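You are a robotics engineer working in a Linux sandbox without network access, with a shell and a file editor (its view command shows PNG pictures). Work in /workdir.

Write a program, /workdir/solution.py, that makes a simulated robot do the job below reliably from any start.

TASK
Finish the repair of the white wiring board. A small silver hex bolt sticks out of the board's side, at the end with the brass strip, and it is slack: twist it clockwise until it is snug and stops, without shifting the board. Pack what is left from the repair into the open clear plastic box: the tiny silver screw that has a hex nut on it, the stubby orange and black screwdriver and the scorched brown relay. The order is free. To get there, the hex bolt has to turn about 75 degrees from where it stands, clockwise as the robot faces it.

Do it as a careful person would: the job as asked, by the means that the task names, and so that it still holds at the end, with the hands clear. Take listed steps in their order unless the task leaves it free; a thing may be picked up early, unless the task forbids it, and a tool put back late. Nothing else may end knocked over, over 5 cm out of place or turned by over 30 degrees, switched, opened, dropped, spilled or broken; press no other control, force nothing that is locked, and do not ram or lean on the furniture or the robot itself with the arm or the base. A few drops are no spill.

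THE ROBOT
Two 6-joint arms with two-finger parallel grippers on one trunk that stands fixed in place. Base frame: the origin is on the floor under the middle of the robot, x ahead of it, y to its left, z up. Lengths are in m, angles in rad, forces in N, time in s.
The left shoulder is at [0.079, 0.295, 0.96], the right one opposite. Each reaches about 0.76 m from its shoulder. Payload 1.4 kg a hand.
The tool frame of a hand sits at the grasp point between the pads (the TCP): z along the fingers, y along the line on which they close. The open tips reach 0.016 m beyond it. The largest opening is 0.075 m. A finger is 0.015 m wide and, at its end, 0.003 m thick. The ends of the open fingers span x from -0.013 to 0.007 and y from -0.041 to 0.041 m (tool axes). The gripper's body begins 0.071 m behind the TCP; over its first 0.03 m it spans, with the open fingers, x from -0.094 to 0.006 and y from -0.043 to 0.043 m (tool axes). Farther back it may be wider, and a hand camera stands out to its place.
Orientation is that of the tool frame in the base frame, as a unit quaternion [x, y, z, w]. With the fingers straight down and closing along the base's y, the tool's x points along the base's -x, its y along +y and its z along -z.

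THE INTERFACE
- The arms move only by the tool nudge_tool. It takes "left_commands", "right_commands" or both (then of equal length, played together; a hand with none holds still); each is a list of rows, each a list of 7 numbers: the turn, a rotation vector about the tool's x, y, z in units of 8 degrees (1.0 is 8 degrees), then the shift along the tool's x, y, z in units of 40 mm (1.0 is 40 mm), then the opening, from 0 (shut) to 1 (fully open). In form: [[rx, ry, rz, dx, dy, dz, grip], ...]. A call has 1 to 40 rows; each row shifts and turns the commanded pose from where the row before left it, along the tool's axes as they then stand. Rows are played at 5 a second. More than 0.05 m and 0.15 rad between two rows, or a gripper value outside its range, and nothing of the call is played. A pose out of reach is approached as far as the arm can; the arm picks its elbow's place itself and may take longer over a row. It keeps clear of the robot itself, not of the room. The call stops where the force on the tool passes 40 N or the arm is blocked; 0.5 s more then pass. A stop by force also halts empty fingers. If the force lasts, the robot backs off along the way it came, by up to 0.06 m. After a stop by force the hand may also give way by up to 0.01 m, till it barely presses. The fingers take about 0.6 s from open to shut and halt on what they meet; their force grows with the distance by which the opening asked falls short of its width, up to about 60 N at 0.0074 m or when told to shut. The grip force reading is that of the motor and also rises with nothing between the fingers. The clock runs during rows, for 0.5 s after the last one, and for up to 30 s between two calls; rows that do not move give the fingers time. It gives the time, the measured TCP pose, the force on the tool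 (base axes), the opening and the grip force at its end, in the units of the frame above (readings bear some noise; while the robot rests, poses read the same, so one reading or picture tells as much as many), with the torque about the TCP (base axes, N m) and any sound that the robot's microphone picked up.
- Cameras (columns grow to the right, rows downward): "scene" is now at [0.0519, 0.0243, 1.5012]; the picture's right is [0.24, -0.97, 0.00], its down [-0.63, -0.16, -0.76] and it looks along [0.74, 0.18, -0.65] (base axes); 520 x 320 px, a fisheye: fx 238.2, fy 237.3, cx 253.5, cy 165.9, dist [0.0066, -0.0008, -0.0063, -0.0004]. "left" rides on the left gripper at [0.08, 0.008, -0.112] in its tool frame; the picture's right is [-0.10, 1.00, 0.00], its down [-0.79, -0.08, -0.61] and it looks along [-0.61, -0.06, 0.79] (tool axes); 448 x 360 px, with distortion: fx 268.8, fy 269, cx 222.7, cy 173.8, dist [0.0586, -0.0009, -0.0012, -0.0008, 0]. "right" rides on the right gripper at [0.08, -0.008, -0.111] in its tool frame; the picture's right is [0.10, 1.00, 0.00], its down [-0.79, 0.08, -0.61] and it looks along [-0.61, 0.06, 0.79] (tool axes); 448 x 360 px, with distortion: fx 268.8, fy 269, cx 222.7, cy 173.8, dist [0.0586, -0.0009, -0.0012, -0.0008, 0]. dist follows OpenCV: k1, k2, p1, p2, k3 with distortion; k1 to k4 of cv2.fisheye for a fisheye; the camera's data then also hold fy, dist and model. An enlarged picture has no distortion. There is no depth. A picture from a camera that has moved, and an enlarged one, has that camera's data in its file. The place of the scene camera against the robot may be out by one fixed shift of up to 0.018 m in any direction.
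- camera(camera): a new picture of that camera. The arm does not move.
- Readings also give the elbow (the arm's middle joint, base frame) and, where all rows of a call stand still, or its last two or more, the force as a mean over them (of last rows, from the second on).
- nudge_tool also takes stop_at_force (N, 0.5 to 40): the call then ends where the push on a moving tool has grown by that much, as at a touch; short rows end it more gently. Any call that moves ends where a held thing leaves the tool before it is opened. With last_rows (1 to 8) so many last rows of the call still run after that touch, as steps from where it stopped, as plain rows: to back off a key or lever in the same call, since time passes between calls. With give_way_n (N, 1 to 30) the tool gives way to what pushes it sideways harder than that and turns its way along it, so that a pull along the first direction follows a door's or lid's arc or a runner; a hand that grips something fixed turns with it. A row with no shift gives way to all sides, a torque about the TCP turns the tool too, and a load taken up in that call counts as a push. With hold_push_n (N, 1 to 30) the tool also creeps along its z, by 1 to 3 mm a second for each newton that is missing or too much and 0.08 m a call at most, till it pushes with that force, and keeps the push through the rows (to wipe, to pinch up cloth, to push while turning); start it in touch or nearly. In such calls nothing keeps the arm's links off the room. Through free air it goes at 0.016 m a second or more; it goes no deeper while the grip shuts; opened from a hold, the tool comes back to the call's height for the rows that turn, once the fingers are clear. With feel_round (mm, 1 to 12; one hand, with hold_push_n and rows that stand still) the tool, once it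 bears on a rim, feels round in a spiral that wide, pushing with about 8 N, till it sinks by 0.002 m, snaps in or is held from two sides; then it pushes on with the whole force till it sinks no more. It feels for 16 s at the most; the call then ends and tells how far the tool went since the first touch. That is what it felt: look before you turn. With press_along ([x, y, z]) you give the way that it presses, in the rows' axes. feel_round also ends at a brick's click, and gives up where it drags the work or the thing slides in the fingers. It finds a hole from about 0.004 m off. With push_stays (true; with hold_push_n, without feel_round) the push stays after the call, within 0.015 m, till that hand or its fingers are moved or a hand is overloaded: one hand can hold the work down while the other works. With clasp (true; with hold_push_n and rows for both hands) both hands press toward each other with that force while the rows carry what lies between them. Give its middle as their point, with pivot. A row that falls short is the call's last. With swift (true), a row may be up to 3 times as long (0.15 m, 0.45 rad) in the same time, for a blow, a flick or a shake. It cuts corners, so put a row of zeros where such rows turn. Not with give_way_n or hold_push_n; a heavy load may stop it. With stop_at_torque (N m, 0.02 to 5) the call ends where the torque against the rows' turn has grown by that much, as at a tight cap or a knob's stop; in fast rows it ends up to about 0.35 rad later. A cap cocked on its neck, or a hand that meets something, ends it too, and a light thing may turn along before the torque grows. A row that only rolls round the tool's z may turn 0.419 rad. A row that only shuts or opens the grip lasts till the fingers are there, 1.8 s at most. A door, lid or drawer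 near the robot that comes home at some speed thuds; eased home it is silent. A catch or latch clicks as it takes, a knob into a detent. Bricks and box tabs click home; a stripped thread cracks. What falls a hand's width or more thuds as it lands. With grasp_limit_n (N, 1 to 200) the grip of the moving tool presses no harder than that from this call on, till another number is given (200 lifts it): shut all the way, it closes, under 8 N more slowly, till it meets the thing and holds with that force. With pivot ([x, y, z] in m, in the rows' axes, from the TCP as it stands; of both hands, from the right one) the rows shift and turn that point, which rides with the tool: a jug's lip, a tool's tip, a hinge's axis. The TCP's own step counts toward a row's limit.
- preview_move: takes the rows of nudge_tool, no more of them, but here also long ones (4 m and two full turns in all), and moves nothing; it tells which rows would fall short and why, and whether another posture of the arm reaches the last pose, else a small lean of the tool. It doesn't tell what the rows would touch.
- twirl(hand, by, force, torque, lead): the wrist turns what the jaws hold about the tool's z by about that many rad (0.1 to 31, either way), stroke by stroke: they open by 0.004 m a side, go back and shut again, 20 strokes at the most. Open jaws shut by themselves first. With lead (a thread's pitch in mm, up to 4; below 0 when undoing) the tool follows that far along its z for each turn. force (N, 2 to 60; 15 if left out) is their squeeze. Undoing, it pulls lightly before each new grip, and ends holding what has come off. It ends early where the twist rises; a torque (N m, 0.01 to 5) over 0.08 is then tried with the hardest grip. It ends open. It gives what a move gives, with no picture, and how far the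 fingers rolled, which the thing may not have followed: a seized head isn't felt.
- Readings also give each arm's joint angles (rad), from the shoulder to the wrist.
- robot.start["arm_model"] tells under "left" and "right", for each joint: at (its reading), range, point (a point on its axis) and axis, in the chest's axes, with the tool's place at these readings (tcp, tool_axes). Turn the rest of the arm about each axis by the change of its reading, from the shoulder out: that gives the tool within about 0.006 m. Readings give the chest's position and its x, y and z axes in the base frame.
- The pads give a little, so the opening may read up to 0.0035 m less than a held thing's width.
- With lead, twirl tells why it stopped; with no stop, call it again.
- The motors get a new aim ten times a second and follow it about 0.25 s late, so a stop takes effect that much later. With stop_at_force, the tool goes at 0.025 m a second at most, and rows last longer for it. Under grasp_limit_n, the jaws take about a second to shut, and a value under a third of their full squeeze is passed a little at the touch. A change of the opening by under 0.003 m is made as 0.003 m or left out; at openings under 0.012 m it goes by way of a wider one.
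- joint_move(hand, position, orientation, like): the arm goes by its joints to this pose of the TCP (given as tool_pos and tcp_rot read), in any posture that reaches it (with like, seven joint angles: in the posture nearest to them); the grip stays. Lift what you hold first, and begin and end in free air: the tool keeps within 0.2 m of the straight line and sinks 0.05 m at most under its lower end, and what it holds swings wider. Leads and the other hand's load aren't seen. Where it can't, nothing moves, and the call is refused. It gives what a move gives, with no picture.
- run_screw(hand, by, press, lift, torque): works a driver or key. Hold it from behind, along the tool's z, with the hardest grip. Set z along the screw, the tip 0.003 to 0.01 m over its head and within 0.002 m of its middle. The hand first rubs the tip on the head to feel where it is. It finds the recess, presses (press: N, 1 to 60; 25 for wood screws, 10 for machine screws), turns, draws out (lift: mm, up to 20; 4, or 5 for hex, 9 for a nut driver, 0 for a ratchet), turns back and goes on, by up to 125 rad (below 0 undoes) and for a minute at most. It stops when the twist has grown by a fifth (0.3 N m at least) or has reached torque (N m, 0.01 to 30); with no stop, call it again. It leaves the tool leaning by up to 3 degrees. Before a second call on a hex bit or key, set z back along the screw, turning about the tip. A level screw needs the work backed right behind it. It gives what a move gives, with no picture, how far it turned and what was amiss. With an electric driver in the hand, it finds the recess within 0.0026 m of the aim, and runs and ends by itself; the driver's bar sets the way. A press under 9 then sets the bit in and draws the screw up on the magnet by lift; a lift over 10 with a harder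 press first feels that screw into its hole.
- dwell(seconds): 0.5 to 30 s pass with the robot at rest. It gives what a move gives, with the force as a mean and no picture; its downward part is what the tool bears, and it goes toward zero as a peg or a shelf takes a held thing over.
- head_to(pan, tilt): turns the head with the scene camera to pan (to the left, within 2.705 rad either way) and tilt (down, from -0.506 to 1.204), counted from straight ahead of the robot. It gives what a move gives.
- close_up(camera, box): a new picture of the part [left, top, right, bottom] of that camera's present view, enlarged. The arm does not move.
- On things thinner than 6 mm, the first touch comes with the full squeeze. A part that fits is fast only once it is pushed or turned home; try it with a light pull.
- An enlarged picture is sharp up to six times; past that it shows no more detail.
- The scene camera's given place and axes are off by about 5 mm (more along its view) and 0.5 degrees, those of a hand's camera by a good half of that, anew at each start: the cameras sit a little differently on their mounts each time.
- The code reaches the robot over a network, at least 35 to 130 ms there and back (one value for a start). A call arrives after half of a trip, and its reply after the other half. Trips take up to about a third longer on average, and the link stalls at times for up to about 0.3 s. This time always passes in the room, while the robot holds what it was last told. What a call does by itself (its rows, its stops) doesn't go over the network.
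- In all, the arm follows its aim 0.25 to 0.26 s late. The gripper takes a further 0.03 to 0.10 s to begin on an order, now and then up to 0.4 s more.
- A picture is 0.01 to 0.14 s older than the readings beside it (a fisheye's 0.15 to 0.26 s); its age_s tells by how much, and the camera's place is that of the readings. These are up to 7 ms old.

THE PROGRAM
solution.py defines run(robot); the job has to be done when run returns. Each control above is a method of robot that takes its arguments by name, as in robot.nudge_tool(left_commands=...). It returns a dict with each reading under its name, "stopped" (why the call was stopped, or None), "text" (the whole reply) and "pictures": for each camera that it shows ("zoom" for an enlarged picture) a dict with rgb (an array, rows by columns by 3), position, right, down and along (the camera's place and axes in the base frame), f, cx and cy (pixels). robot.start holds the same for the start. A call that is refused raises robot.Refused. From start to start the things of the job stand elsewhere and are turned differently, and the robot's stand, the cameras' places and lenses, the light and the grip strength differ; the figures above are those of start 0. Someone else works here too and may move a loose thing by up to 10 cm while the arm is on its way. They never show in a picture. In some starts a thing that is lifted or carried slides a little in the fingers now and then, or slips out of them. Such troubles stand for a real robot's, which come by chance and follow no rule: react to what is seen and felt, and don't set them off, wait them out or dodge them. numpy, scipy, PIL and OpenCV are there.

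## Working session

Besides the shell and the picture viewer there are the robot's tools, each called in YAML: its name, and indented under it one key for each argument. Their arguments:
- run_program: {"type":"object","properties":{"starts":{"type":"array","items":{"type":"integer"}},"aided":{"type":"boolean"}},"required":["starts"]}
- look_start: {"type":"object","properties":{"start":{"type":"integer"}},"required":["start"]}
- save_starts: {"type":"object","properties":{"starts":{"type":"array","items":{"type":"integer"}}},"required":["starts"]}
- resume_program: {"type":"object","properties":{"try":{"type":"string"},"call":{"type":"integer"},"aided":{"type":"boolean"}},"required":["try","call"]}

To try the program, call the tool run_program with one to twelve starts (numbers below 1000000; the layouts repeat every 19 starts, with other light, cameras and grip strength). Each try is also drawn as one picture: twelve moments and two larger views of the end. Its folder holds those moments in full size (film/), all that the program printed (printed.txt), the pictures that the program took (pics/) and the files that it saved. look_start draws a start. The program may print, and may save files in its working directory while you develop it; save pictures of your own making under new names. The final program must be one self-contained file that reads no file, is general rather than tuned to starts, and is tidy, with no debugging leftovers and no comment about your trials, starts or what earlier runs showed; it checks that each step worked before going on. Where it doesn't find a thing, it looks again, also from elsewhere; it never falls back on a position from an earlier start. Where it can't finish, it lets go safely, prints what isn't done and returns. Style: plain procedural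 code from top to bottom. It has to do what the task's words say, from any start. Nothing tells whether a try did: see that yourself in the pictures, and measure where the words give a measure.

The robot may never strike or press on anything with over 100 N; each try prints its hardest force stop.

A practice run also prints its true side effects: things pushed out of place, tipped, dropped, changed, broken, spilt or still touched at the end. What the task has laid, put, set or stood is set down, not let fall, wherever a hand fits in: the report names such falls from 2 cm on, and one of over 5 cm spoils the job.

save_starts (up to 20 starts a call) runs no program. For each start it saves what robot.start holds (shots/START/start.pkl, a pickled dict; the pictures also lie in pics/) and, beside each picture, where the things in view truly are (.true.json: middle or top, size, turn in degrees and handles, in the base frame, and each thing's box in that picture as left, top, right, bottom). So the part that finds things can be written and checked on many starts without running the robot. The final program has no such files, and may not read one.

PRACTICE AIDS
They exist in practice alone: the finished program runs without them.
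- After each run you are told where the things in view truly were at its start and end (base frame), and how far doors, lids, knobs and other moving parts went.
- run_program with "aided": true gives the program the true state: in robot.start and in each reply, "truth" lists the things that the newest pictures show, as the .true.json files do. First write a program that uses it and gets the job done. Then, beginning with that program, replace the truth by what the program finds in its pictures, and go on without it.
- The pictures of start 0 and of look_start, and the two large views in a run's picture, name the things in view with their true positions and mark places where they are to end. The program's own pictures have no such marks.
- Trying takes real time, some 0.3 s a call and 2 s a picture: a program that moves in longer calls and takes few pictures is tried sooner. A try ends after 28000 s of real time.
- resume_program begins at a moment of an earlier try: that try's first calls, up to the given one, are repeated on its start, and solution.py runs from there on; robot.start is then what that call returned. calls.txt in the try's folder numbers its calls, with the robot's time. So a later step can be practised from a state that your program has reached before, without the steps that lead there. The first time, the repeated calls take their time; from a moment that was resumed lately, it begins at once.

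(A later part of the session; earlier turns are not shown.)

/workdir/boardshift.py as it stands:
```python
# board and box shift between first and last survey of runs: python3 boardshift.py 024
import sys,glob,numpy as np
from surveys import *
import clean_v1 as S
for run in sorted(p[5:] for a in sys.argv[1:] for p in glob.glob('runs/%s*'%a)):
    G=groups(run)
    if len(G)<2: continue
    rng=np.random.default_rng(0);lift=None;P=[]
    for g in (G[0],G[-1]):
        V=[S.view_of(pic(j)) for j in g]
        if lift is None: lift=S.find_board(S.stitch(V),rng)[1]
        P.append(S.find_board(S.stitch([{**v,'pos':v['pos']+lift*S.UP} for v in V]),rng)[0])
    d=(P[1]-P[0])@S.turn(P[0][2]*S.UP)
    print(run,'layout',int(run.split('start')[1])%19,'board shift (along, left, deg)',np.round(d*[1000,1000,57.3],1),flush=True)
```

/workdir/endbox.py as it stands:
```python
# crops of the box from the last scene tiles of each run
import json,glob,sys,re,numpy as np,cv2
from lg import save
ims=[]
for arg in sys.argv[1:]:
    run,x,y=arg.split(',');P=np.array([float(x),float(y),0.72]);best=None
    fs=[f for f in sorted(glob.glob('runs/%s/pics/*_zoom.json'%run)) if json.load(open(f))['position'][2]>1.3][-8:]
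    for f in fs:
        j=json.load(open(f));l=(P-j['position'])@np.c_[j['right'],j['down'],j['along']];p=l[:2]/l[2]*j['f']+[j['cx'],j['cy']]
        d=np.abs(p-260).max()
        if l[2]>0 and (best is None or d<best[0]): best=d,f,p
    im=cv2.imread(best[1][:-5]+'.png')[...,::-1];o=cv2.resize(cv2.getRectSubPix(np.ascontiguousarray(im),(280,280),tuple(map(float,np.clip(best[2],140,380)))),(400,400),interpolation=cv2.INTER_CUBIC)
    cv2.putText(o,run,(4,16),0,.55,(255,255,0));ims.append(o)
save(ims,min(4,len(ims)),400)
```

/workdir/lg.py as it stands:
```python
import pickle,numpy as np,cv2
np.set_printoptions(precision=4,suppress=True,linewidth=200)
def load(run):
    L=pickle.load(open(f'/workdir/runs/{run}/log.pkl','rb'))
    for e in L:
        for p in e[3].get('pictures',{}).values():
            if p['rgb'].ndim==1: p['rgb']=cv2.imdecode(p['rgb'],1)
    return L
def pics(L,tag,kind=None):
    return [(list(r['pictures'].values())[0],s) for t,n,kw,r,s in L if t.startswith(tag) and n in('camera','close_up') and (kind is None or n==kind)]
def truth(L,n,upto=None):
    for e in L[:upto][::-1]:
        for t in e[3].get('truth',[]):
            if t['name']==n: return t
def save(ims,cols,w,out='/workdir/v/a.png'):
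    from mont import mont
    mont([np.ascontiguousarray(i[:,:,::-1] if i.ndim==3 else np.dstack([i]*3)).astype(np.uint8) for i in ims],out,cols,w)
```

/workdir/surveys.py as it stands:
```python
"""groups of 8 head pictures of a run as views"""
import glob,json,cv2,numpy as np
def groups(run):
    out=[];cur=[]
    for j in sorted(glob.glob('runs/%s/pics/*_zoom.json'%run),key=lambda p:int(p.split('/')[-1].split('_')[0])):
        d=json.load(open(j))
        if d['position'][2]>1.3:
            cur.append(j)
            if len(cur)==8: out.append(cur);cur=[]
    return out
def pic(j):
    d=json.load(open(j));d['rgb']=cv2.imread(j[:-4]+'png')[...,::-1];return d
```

View /workdir/v/a.png

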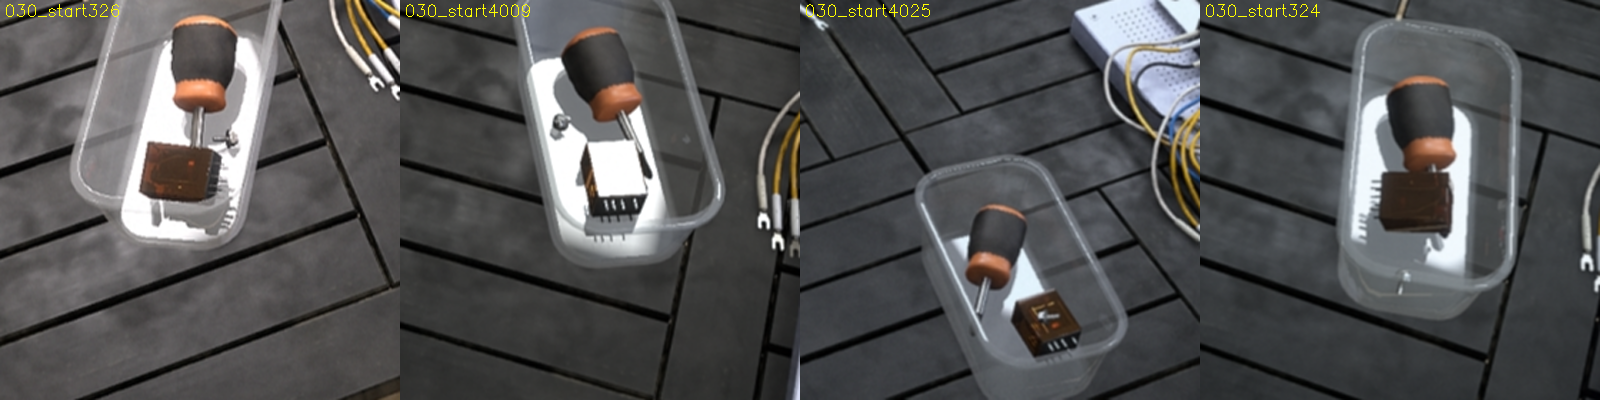

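run_program:
  starts: [51234,62871,73419,84002,95557,106113,217840,328466]

```text
start 51234: the program ran to its end; ended at 466 s after 241 calls; force stops 0; side effects: none; picture: runs/031_start51234/film.png
truly, at the start (base frame, m): hex bolt middle [0.343, 0.141, 0.714], turned to 75.0 degrees (shut 0.0, open 1800.0); lidded parts box middle [0.352, 0.428, 0.735], turned 40.0 degrees; scorched relay middle [0.36, 0.622, 0.716], turned 115.0 degrees; plug-in relay middle [0.425, 0.15, 0.767], turned -134.0 degrees; yellow wire length middle [0.467, 0.094, 0.757], turned to 0.0 degrees (shut 0.0, open 110.0); plug-in relay middle [0.441, 0.166, 0.767], turned -134.0 degrees; yellow wire length middle [0.451, 0.118, 0.744], turned to -0.0 degrees (shut 0.0, open 110.0); ninth front relay base middle [0.424, 0.15, 0.739], slid to 0.0 (shut 0.0, open 0.0); yellow wire length middle [0.497, 0.078, 0.767], turned to 0.0 degrees (shut 0.0, open 110.0); black wire length middle [0.483, 0.111, 0.753], turned to -0.0 degrees (shut 0.0, open 110.0); plug-in relay middle [0.457, 0.183, 0.767], turned -134.0 degrees; board wire middle [0.503, 0.098, 0.761], turned -134.0 degrees; black wire length middle [0.468, 0.135, 0.744], turned to -0.1 degrees (shut 0.0, open 110.0); eighth front relay base middle [0.44, 0.167, 0.739], slid to 0.0 (shut 0.0, open 0.0); black wire length middle [0.474, 0.141, 0.744], turned to -0.0 degrees (shut 0.0, open 110.0); eighth rear relay base middle [0.501, 0.068, 0.738], slid to -0.0 (shut 0.0, open 0.0)
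truly, at the end (base frame, m): hex bolt middle [0.343, 0.141, 0.714], turned to -0.0 degrees (shut 0.0, open 1800.0); lidded parts box middle [0.352, 0.428, 0.735], turned 40.0 degrees; stubby screwdriver middle [0.336, 0.416, 0.725], turned 40.0 degrees; scorched relay middle [0.38, 0.453, 0.725], turned -146.0 degrees; lid middle [0.0, 0.645, 0.723], turned 136.0 degrees; tester dial middle [0.171, 0.828, 0.757], turned to 0.0 degrees (shut 0.0, open 80.0); plug-in relay middle [0.098, 0.891, 0.718], turned 96.0 degrees; tester relay base middle [0.232, 0.817, 0.76], slid to 0.0 (shut 0.0, open 0.0)
truly, parts that move: hex bolt turns from 0 (shut) to 1800 (open) degrees: 75 at the start, -0 to 75 on the way, -0 at the end; yellow wire length turns from 0 (shut) to 110 (open) degrees: 0 at the start, 0 to 0 on the way, 0 at the end; yellow wire length turns from 0 (shut) to 110 (open) degrees: -0 at the start, -1.1 to -0 on the way, -1.1 at the end; ninth front relay base slides from 0 (shut) to 0 (open) mm: 0 at the start, 0 to 0 on the way, 0 at the end; yellow wire length turns from 0 (shut) to 110 (open) degrees: 0 at the start, 0 to 0 on the way, 0 at the end; black wire length turns from 0 (shut) to 110 (open) degrees: -0 at the start, -0.1 to -0 on the way, -0.1 at the end; black wire length turns from 0 (shut) to 110 (open) degrees: -0.1 at the start, -0.3 to -0.1 on the way, -0.3 at the end; eighth front relay base slides from 0 (shut) to 0 (open) mm: 0 at the start, 0 to 0 on the way, 0 at the end
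The bolt is snug and the three things are in the box.

start 62871: the program ran to its end; ended at 489 s after 250 calls; force stops 0; side effects: none; picture: runs/031_start62871/film.png
truly, at the start (base frame, m): hex bolt middle [0.332, -0.153, 0.714], turned to 75.0 degrees (shut 0.0, open 1800.0); spare screw with nut middle [0.503, 0.115, 0.712], turned 46.0 degrees; lidded parts box middle [0.538, -0.013, 0.735], turned -157.0 degrees; stubby screwdriver middle [0.598, 0.194, 0.721], turned -131.0 degrees; scorched relay middle [0.697, 0.161, 0.716], turned 68.0 degrees; plug-in relay middle [0.394, -0.207, 0.767], turned 179.0 degrees; plug-in relay middle [0.417, -0.208, 0.767], turned 179.0 degrees; plug-in relay middle [0.441, -0.208, 0.767], turned 179.0 degrees; ninth front relay base middle [0.394, -0.207, 0.739], slid to 0.0 (shut 0.0, open 0.0); eighth front relay base middle [0.417, -0.207, 0.739], slid to 0.0 (shut 0.0, open 0.0); yellow wire length middle [0.389, -0.249, 0.744], turned to -0.0 degrees (shut 0.0, open 110.0); yellow wire length middle [0.382, -0.276, 0.757], turned to 0.0 degrees (shut 0.0, open 110.0); seventh front relay base middle [0.441, -0.208, 0.739], slid to 0.0 (shut 0.0, open 0.0); black wire length middle [0.412, -0.249, 0.744], turned to -0.1 degrees (shut 0.0, open 110.0); black wire length middle [0.421, -0.249, 0.744], turned to -0.0 degrees (shut 0.0, open 110.0); black wire length middle [0.405, -0.277, 0.753], turned to -0.0 degrees (shut 0.0, open 110.0)
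truly, at the end (base frame, m): spare screw with nut middle [0.542, 0.007, 0.713], turned 108.0 degrees; lidded parts box middle [0.535, -0.013, 0.735], turned -157.0 degrees; stubby screwdriver middle [0.56, -0.016, 0.725], turned -134.0 degrees; scorched relay middle [0.506, -0.026, 0.72], turned 161.0 degrees
truly, parts that move: hex bolt turns from 0 (shut) to 1800 (open) degrees: 75 at the start, -0 to 75 on the way, -0 at the end; ninth front relay base slides from 0 (shut) to 0 (open) mm: 0 at the start, 0 to 0 on the way, 0 at the end; eighth front relay base slides from 0 (shut) to 0 (open) mm: 0 at the start, 0 to 0 on the way, 0 at the end; yellow wire length turns from 0 (shut) to 110 (open) degrees: -0 at the start, -0 to -0 on the way, -0 at the end; yellow wire length turns from 0 (shut) to 110 (open) degrees: 0 at the start, 0 to 0 on the way, 0 at the end; seventh front relay base slides from 0 (shut) to 0 (open) mm: 0 at the start, 0 to 0 on the way, 0 at the end; black wire length turns from 0 (shut) to 110 (open) degrees: -0.1 at the start, -0.1 to -0.1 on the way, -0.1 at the end; black wire length turns from 0 (shut) to 110 (open) degrees: -0 at the start, -0 to -0 on the way, -0 at the end
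Trying again, as the relay does not show where it was
The bolt is snug and the three things are in the box.

start 73419: the program ran to its end; ended at 443 s after 236 calls; force stops 0; side effects: none; picture: runs/031_start73419/film.png
truly, at the start (base frame, m): hex bolt middle [0.398, 0.091, 0.714], turned to 75.0 degrees (shut 0.0, open 1800.0); lidded parts box middle [0.449, 0.331, 0.735], turned -168.0 degrees; stubby screwdriver middle [0.36, 0.506, 0.721], turned 162.0 degrees; scorched relay middle [0.465, 0.567, 0.716], turned 109.0 degrees; half-connected wire middle [0.556, 0.262, 0.732], turned -140.0 degrees; white wire length middle [0.524, 0.264, 0.707], turned to -0.0 degrees (shut 0.0, open 110.0); half-connected wire middle [0.549, 0.269, 0.723], turned -140.0 degrees; yellow wire length middle [0.544, 0.273, 0.715], turned to 0.0 degrees (shut 0.0, open 110.0); yellow wire length middle [0.522, 0.25, 0.707], turned to -0.0 degrees (shut 0.0, open 110.0); blue wire length middle [0.541, 0.242, 0.725], turned to 0.0 degrees (shut 0.0, open 110.0); half-connected wire middle [0.563, 0.274, 0.729], turned -140.0 degrees; half-connected wire middle [0.571, 0.282, 0.731], turned -140.0 degrees; white wire length middle [0.549, 0.287, 0.711], turned to 0.0 degrees (shut 0.0, open 110.0); yellow wire length middle [0.527, 0.242, 0.709], turned to -0.0 degrees (shut 0.0, open 110.0); yellow wire length middle [0.578, 0.269, 0.742], turned to 0.0 degrees (shut 0.0, open 110.0); yellow wire length middle [0.583, 0.276, 0.74], turned to 0.0 degrees (shut 0.0, open 110.0)
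truly, at the end (base frame, m): hex bolt middle [0.398, 0.091, 0.714], turned to -0.0 degrees (shut 0.0, open 1800.0); lidded parts box middle [0.452, 0.331, 0.735], turned -170.0 degrees; stubby screwdriver middle [0.474, 0.34, 0.725], turned -174.0 degrees; scorched relay middle [0.415, 0.323, 0.723], turned 13.0 degrees; lid middle [0.109, 0.627, 0.723], turned 130.0 degrees; cross-head screwdriver middle [0.084, 0.858, 0.719], turned 130.0 degrees
truly, parts that move: hex bolt turns from 0 (shut) to 1800 (open) degrees: 75 at the start, -0 to 75 on the way, -0 at the end; white wire length turns from 0 (shut) to 110 (open) degrees: -0 at the start, -0 to -0 on the way, -0 at the end; yellow wire length turns from 0 (shut) to 110 (open) degrees: 0 at the start, 0 to 0 on the way, 0 at the end; yellow wire length turns from 0 (shut) to 110 (open) degrees: -0 at the start, -0 to -0 on the way, -0 at the end; blue wire length turns from 0 (shut) to 110 (open) degrees: 0 at the start, 0 to 0 on the way, 0 at the end; white wire length turns from 0 (shut) to 110 (open) degrees: 0 at the start, 0 to 0 on the way, 0 at the end; yellow wire length turns from 0 (shut) to 110 (open) degrees: -0 at the start, -0 to -0 on the way, -0 at the end; yellow wire length turns from 0 (shut) to 110 (open) degrees: 0 at the start, 0 to 0 on the way, 0 at the end
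The bolt is snug and the three things are in the box.

start 84002: the program ran to its end; ended at 578 s after 295 calls; force stops 0; side effects: none; picture: runs/031_start84002/film.png
truly, at the start (base frame, m): hex bolt middle [0.398, 0.091, 0.714], turned to 75.0 degrees (shut 0.0, open 1800.0); lidded parts box middle [0.449, 0.332, 0.735], turned -168.0 degrees; stubby screwdriver middle [0.359, 0.506, 0.721], turned 162.0 degrees; scorched relay middle [0.465, 0.567, 0.716], turned 109.0 degrees; white wire length middle [0.524, 0.265, 0.707], turned to -0.0 degrees (shut 0.0, open 110.0); half-connected wire middle [0.556, 0.263, 0.732], turned -140.0 degrees; half-connected wire middle [0.549, 0.269, 0.723], turned -140.0 degrees; yellow wire length middle [0.544, 0.273, 0.715], turned to 0.0 degrees (shut 0.0, open 110.0); yellow wire length middle [0.522, 0.25, 0.707], turned to -0.0 degrees (shut 0.0, open 110.0); blue wire length middle [0.541, 0.242, 0.725], turned to 0.0 degrees (shut 0.0, open 110.0); half-connected wire middle [0.563, 0.274, 0.729], turned -140.0 degrees; half-connected wire middle [0.571, 0.282, 0.731], turned -140.0 degrees; yellow wire length middle [0.527, 0.243, 0.709], turned to -0.0 degrees (shut 0.0, open 110.0); yellow wire length middle [0.544, 0.234, 0.725], turned to 0.0 degrees (shut 0.0, open 110.0); yellow wire length middle [0.583, 0.276, 0.74], turned to 0.0 degrees (shut 0.0, open 110.0); white wire length middle [0.573, 0.271, 0.731], turned to -0.0 degrees (shut 0.0, open 110.0)
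truly, at the end (base frame, m): hex bolt middle [0.398, 0.091, 0.714], turned to -0.0 degrees (shut 0.0, open 1800.0); lidded parts box middle [0.449, 0.332, 0.735], turned -168.0 degrees; stubby screwdriver middle [0.425, 0.335, 0.733], turned 179.0 degrees; scorched relay middle [0.48, 0.334, 0.72], turned -2.0 degrees; lid middle [0.109, 0.627, 0.723], turned 130.0 degrees; cross-head screwdriver middle [0.084, 0.858, 0.719], turned 130.0 degrees
truly, parts that move: hex bolt turns from 0 (shut) to 1800 (open) degrees: 75 at the start, -0 to 75 on the way, -0 at the end; white wire length turns from 0 (shut) to 110 (open) degrees: -0 at the start, -0 to -0 on the way, -0 at the end; yellow wire length turns from 0 (shut) to 110 (open) degrees: 0 at the start, 0 to 0 on the way, 0 at the end; yellow wire length turns from 0 (shut) to 110 (open) degrees: -0 at the start, -0 to -0 on the way, -0 at the end; blue wire length turns from 0 (shut) to 110 (open) degrees: 0 at the start, 0 to 0 on the way, 0 at the end; yellow wire length turns from 0 (shut) to 110 (open) degrees: -0 at the start, -0 to -0 on the way, -0 at the end; yellow wire length turns from 0 (shut) to 110 (open) degrees: 0 at the start, 0 to 0 on the way, 0 at the end; yellow wire length turns from 0 (shut) to 110 (open) degrees: 0 at the start, 0 to 0 on the way, 0 at the end
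Trying again, as the screwdriver does not show where it was
Trying again, as the left hand was stopped: stopped in row 7 (left hand): the held thing left the tool; the commanded pose is now the measured one
The bolt is snug and the three things are in the box.

start 95557: the program ran to its end; ended at 481 s after 248 calls; force stops 0; side effects: none; picture: runs/031_start95557/film.png
truly, at the start (base frame, m): hex bolt middle [0.353, -0.212, 0.714], turned to 75.0 degrees (shut 0.0, open 1800.0); spare screw with nut middle [0.507, 0.155, 0.712], turned -83.0 degrees; lidded parts box middle [0.584, -0.034, 0.735], turned 136.0 degrees; stubby screwdriver middle [0.623, 0.137, 0.721], turned -123.0 degrees; scorched relay middle [0.699, 0.123, 0.716], turned 71.0 degrees; plug-in relay middle [0.418, -0.262, 0.767], turned -178.0 degrees; plug-in relay middle [0.441, -0.261, 0.767], turned -178.0 degrees; plug-in relay middle [0.465, -0.26, 0.767], turned -178.0 degrees; ninth front relay base middle [0.418, -0.262, 0.739], slid to 0.0 (shut 0.0, open 0.0); eighth front relay base middle [0.441, -0.261, 0.739], slid to 0.0 (shut 0.0, open 0.0); yellow wire length middle [0.415, -0.304, 0.744], turned to -0.0 degrees (shut 0.0, open 110.0); seventh front relay base middle [0.464, -0.26, 0.739], slid to 0.0 (shut 0.0, open 0.0); yellow wire length middle [0.41, -0.331, 0.757], turned to 0.0 degrees (shut 0.0, open 110.0); black wire length middle [0.439, -0.303, 0.744], turned to -0.1 degrees (shut 0.0, open 110.0); black wire length middle [0.447, -0.302, 0.744], turned to -0.0 degrees (shut 0.0, open 110.0); black wire length middle [0.433, -0.331, 0.753], turned to -0.0 degrees (shut 0.0, open 110.0)
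truly, at the end (base frame, m): hex bolt middle [0.353, -0.212, 0.714], turned to -0.0 degrees (shut 0.0, open 1800.0); spare screw with nut middle [0.546, 0.018, 0.714], turned -90.0 degrees; lidded parts box middle [0.574, -0.026, 0.735], turned 138.0 degrees; stubby screwdriver middle [0.588, -0.046, 0.725], turned 158.0 degrees; scorched relay middle [0.577, -0.015, 0.725], turned -129.0 degrees
truly, parts that move: hex bolt turns from 0 (shut) to 1800 (open) degrees: 75 at the start, -0 to 75 on the way, -0 at the end; ninth front relay base slides from 0 (shut) to 0 (open) mm: 0 at the start, 0 to 0 on the way, 0 at the end; eighth front relay base slides from 0 (shut) to 0 (open) mm: 0 at the start, 0 to 0 on the way, 0 at the end; yellow wire length turns from 0 (shut) to 110 (open) degrees: -0 at the start, -1.3 to -0 on the way, -1.3 at the end; seventh front relay base slides from 0 (shut) to 0 (open) mm: 0 at the start, 0 to 0 on the way, 0 at the end; yellow wire length turns from 0 (shut) to 110 (open) degrees: 0 at the start, 0 to 0 on the way, 0 at the end; black wire length turns from 0 (shut) to 110 (open) degrees: -0.1 at the start, -0.3 to -0.1 on the way, -0.3 at the end; black wire length turns from 0 (shut) to 110 (open) degrees: -0 at the start, -0.1 to -0 on the way, -0.1 at the end
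The bolt is snug and the three things are in the box.

start 106113: the program ran to its end; ended at 475 s after 250 calls; force stops 0; side effects: none; picture: runs/031_start106113/film.png
truly, at the start (base frame, m): hex bolt middle [0.376, 0.093, 0.714], turned to 75.0 degrees (shut 0.0, open 1800.0); spare screw with nut middle [0.282, 0.425, 0.712], turned -160.0 degrees; lidded parts box middle [0.413, 0.35, 0.735], turned 8.0 degrees; stubby screwdriver middle [0.31, 0.523, 0.721], turned -1.0 degrees; scorched relay middle [0.394, 0.574, 0.716], turned 115.0 degrees; half-connected wire middle [0.507, 0.285, 0.723], turned -134.0 degrees; half-connected wire middle [0.528, 0.3, 0.731], turned -134.0 degrees; half-connected wire middle [0.521, 0.292, 0.729], turned -134.0 degrees; white wire length middle [0.483, 0.279, 0.707], turned to -0.0 degrees (shut 0.0, open 110.0); yellow wire length middle [0.502, 0.289, 0.715], turned to 0.0 degrees (shut 0.0, open 110.0); white wire length middle [0.505, 0.304, 0.711], turned to 0.0 degrees (shut 0.0, open 110.0); yellow wire length middle [0.537, 0.288, 0.742], turned to 0.0 degrees (shut 0.0, open 110.0); yellow wire length middle [0.541, 0.296, 0.74], turned to 0.0 degrees (shut 0.0, open 110.0); half-connected wire middle [0.535, 0.314, 0.725], turned -134.0 degrees; yellow wire length middle [0.483, 0.264, 0.707], turned to -0.0 degrees (shut 0.0, open 110.0); yellow wire length middle [0.489, 0.257, 0.709], turned to -0.0 degrees (shut 0.0, open 110.0)
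truly, at the end (base frame, m): hex bolt middle [0.375, 0.093, 0.714], turned to -0.0 degrees (shut 0.0, open 1800.0); spare screw with nut middle [0.456, 0.354, 0.714], turned 37.0 degrees; lidded parts box middle [0.413, 0.351, 0.735], turned 8.0 degrees; stubby screwdriver middle [0.394, 0.345, 0.725], turned 6.0 degrees; scorched relay middle [0.422, 0.361, 0.728], turned -95.0 degrees; lid middle [0.033, 0.597, 0.723], turned 136.0 degrees; tester dial middle [0.205, 0.78, 0.757], turned to 0.0 degrees (shut 0.0, open 80.0); plug-in relay middle [0.132, 0.843, 0.718], turned 96.0 degrees; tester relay base middle [0.266, 0.769, 0.76], slid to 0.0 (shut 0.0, open 0.0); nine volt battery middle [0.062, 0.924, 0.715], turned 140.0 degrees; plug-in relay middle [0.157, 0.872, 0.718], turned 96.0 degrees; nine volt battery middle [0.255, 0.829, 0.773], turned 136.0 degrees; spares tray middle [0.123, 0.906, 0.717], turned 136.0 degrees
truly, parts that move: hex bolt turns from 0 (shut) to 1800 (open) degrees: 75 at the start, -0 to 75 on the way, -0 at the end; white wire length turns from 0 (shut) to 110 (open) degrees: -0 at the start, -0 to -0 on the way, -0 at the end; yellow wire length turns from 0 (shut) to 110 (open) degrees: 0 at the start, 0 to 0 on the way, 0 at the end; white wire length turns from 0 (shut) to 110 (open) degrees: 0 at the start, 0 to 0 on the way, 0 at the end; yellow wire length turns from 0 (shut) to 110 (open) degrees: 0 at the start, 0 to 0 on the way, 0 at the end; yellow wire length turns from 0 (shut) to 110 (open) degrees: 0 at the start, 0 to 0 on the way, 0 at the end; yellow wire length turns from 0 (shut) to 110 (open) degrees: -0 at the start, -0 to -0 on the way, -0 at the end; yellow wire length turns from 0 (shut) to 110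 (open) degrees: -0 at the start, -0 to -0 on the way, -0 at the end
The bolt is snug and the three things are in the box.

start 217840: the program ran to its end; ended at 489 s after 253 calls; force stops 0; side effects: none; picture: runs/031_start217840/film.png
truly, at the start (base frame, m): hex bolt middle [0.345, -0.165, 0.714], turned to 75.0 degrees (shut 0.0, open 1800.0); spare screw with nut middle [0.475, 0.204, 0.712], turned -69.0 degrees; lidded parts box middle [0.573, 0.063, 0.735], turned 111.0 degrees; stubby screwdriver middle [0.593, 0.225, 0.721], turned 101.0 degrees; scorched relay middle [0.7, 0.159, 0.716], turned 70.0 degrees; plug-in relay middle [0.408, -0.218, 0.767], turned -179.0 degrees; plug-in relay middle [0.431, -0.218, 0.767], turned -179.0 degrees; plug-in relay middle [0.455, -0.217, 0.767], turned -179.0 degrees; ninth front relay base middle [0.408, -0.218, 0.739], slid to 0.0 (shut 0.0, open 0.0); eighth front relay base middle [0.431, -0.217, 0.739], slid to 0.0 (shut 0.0, open 0.0); yellow wire length middle [0.404, -0.259, 0.744], turned to -0.0 degrees (shut 0.0, open 110.0); yellow wire length middle [0.398, -0.287, 0.757], turned to 0.0 degrees (shut 0.0, open 110.0); seventh front relay base middle [0.455, -0.217, 0.739], slid to 0.0 (shut 0.0, open 0.0); black wire length middle [0.428, -0.259, 0.744], turned to -0.1 degrees (shut 0.0, open 110.0); black wire length middle [0.436, -0.259, 0.744], turned to -0.0 degrees (shut 0.0, open 110.0); black wire length middle [0.421, -0.287, 0.753], turned to -0.0 degrees (shut 0.0, open 110.0)
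truly, at the end (base frame, m): spare screw with nut middle [0.565, 0.062, 0.716], turned 75.0 degrees; lidded parts box middle [0.571, 0.063, 0.735], turned 111.0 degrees; stubby screwdriver middle [0.578, 0.049, 0.725], turned 100.0 degrees; scorched relay middle [0.56, 0.097, 0.724], turned -65.0 degrees
truly, parts that move: hex bolt turns from 0 (shut) to 1800 (open) degrees: 75 at the start, -0 to 75 on the way, -0 at the end; ninth front relay base slides from 0 (shut) to 0 (open) mm: 0 at the start, 0 to 0 on the way, 0 at the end; eighth front relay base slides from 0 (shut) to 0 (open) mm: 0 at the start, 0 to 0 on the way, 0 at the end; yellow wire length turns from 0 (shut) to 110 (open) degrees: -0 at the start, -1.3 to -0 on the way, -1.3 at the end; yellow wire length turns from 0 (shut) to 110 (open) degrees: 0 at the start, 0 to 0 on the way, 0 at the end; seventh front relay base slides from 0 (shut) to 0 (open) mm: 0 at the start, 0 to 0 on the way, 0 at the end; black wire length turns from 0 (shut) to 110 (open) degrees: -0.1 at the start, -0.3 to -0.1 on the way, -0.3 at the end; black wire length turns from 0 (shut) to 110 (open) degrees: -0 at the start, -0.1 to -0 on the way, -0.1 at the end
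The bolt is snug and the three things are in the box.

start 328466: the program ran to its end; ended at 498 s after 264 calls; force stops 0; side effects: none; picture: runs/031_start328466/film.png
truly, at the start (base frame, m): hex bolt middle [0.339, 0.098, 0.714], turned to 75.0 degrees (shut 0.0, open 1800.0); spare screw with nut middle [0.212, 0.466, 0.712], turned 27.0 degrees; lidded parts box middle [0.351, 0.392, 0.735], turned 38.0 degrees; stubby screwdriver middle [0.267, 0.55, 0.721], turned -36.0 degrees; scorched relay middle [0.381, 0.578, 0.716], turned 112.0 degrees; plug-in relay middle [0.421, 0.102, 0.767], turned -137.0 degrees; plug-in relay middle [0.438, 0.118, 0.767], turned -137.0 degrees; ninth front relay base middle [0.421, 0.103, 0.739], slid to 0.0 (shut 0.0, open 0.0); plug-in relay middle [0.455, 0.134, 0.767], turned -137.0 degrees; yellow wire length middle [0.447, 0.069, 0.744], turned to -0.0 degrees (shut 0.0, open 110.0); yellow wire length middle [0.461, 0.045, 0.757], turned to 0.0 degrees (shut 0.0, open 110.0); eighth front relay base middle [0.438, 0.118, 0.739], slid to 0.0 (shut 0.0, open 0.0); black wire length middle [0.464, 0.085, 0.744], turned to -0.1 degrees (shut 0.0, open 110.0); black wire length middle [0.478, 0.06, 0.753], turned to -0.0 degrees (shut 0.0, open 110.0); black wire length middle [0.461, 0.067, 0.734], turned to 0.0 degrees (shut 0.0, open 110.0); black wire length middle [0.47, 0.091, 0.744], turned to -0.0 degrees (shut 0.0, open 110.0)
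truly, at the end (base frame, m): hex bolt middle [0.34, 0.098, 0.714], turned to -0.0 degrees (shut 0.0, open 1800.0); spare screw with nut middle [0.374, 0.433, 0.714], turned 2.0 degrees; lidded parts box middle [0.354, 0.395, 0.735], turned 37.0 degrees; stubby screwdriver middle [0.336, 0.382, 0.725], turned 38.0 degrees; scorched relay middle [0.384, 0.412, 0.723], turned -122.0 degrees; lid middle [0.022, 0.618, 0.723], turned 133.0 degrees; tester dial middle [0.202, 0.793, 0.757], turned to 0.0 degrees (shut 0.0, open 80.0); plug-in relay middle [0.132, 0.859, 0.718], turned 93.0 degrees; tester relay base middle [0.262, 0.778, 0.76], slid to 0.0 (shut 0.0, open 0.0); nine volt battery middle [0.254, 0.839, 0.773], turned 133.0 degrees; relay tester middle [0.271, 0.77, 0.726], turned 133.0 degrees; plug-in relay middle [0.158, 0.887, 0.718], turned 93.0 degrees
truly, parts that move: hex bolt turns from 0 (shut) to 1800 (open) degrees: 75 at the start, -0 to 75 on the way, -0 at the end; ninth front relay base slides from 0 (shut) to 0 (open) mm: 0 at the start, 0 to 0 on the way, 0 at the end; yellow wire length turns from 0 (shut) to 110 (open) degrees: -0 at the start, -1.2 to -0 on the way, -1.2 at the end; yellow wire length turns from 0 (shut) to 110 (open) degrees: 0 at the start, 0 to 0 on the way, 0 at the end; eighth front relay base slides from 0 (shut) to 0 (open) mm: 0 at the start, 0 to 0 on the way, 0 at the end; black wire length turns from 0 (shut) to 110 (open) degrees: -0.1 at the start, -0.3 to -0.1 on the way, -0.3 at the end; black wire length turns from 0 (shut) to 110 (open) degrees: -0 at the start, -0.1 to -0 on the way, -0.1 at the end; black wire length turns from 0 (shut) to 110 (open) degrees: 0 at the start, 0 to 0 on the way, -0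 at the end
Trying again, as the screwdriver does not show where it was
Looking again, as the bolt's head is not in the hand camera's picture
The bolt is snug and the three things are in the box.
```

```bash
cd /workdir; python3 boardshift.py 031; python3 endbox.py 031_start51234,0.352,0.428 031_start73419,0.452,0.331 031_start84002,0.449,0.332
```

```text
031_start106113 layout 17 board shift (along, left, deg) [ 0.1  0.9 -0.1]
031_start217840 layout 5 board shift (along, left, deg) [-0.4  0.1  0.1]
031_start328466 layout 13 board shift (along, left, deg) [-0.3 -0.1  0.1]
031_start51234 layout 10 board shift (along, left, deg) [-0.3  0.1  0. ]
031_start62871 layout 0 board shift (along, left, deg) [-0.5 -1.5  0.3]
031_start73419 layout 3 board shift (along, left, deg) [-0.6  0.3  0.1]
031_start84002 layout 3 board shift (along, left, deg) [-0.1  0.1 -0. ]
031_start95557 layout 6 board shift (along, left, deg) [-0.4 -0.3  0.1]
```

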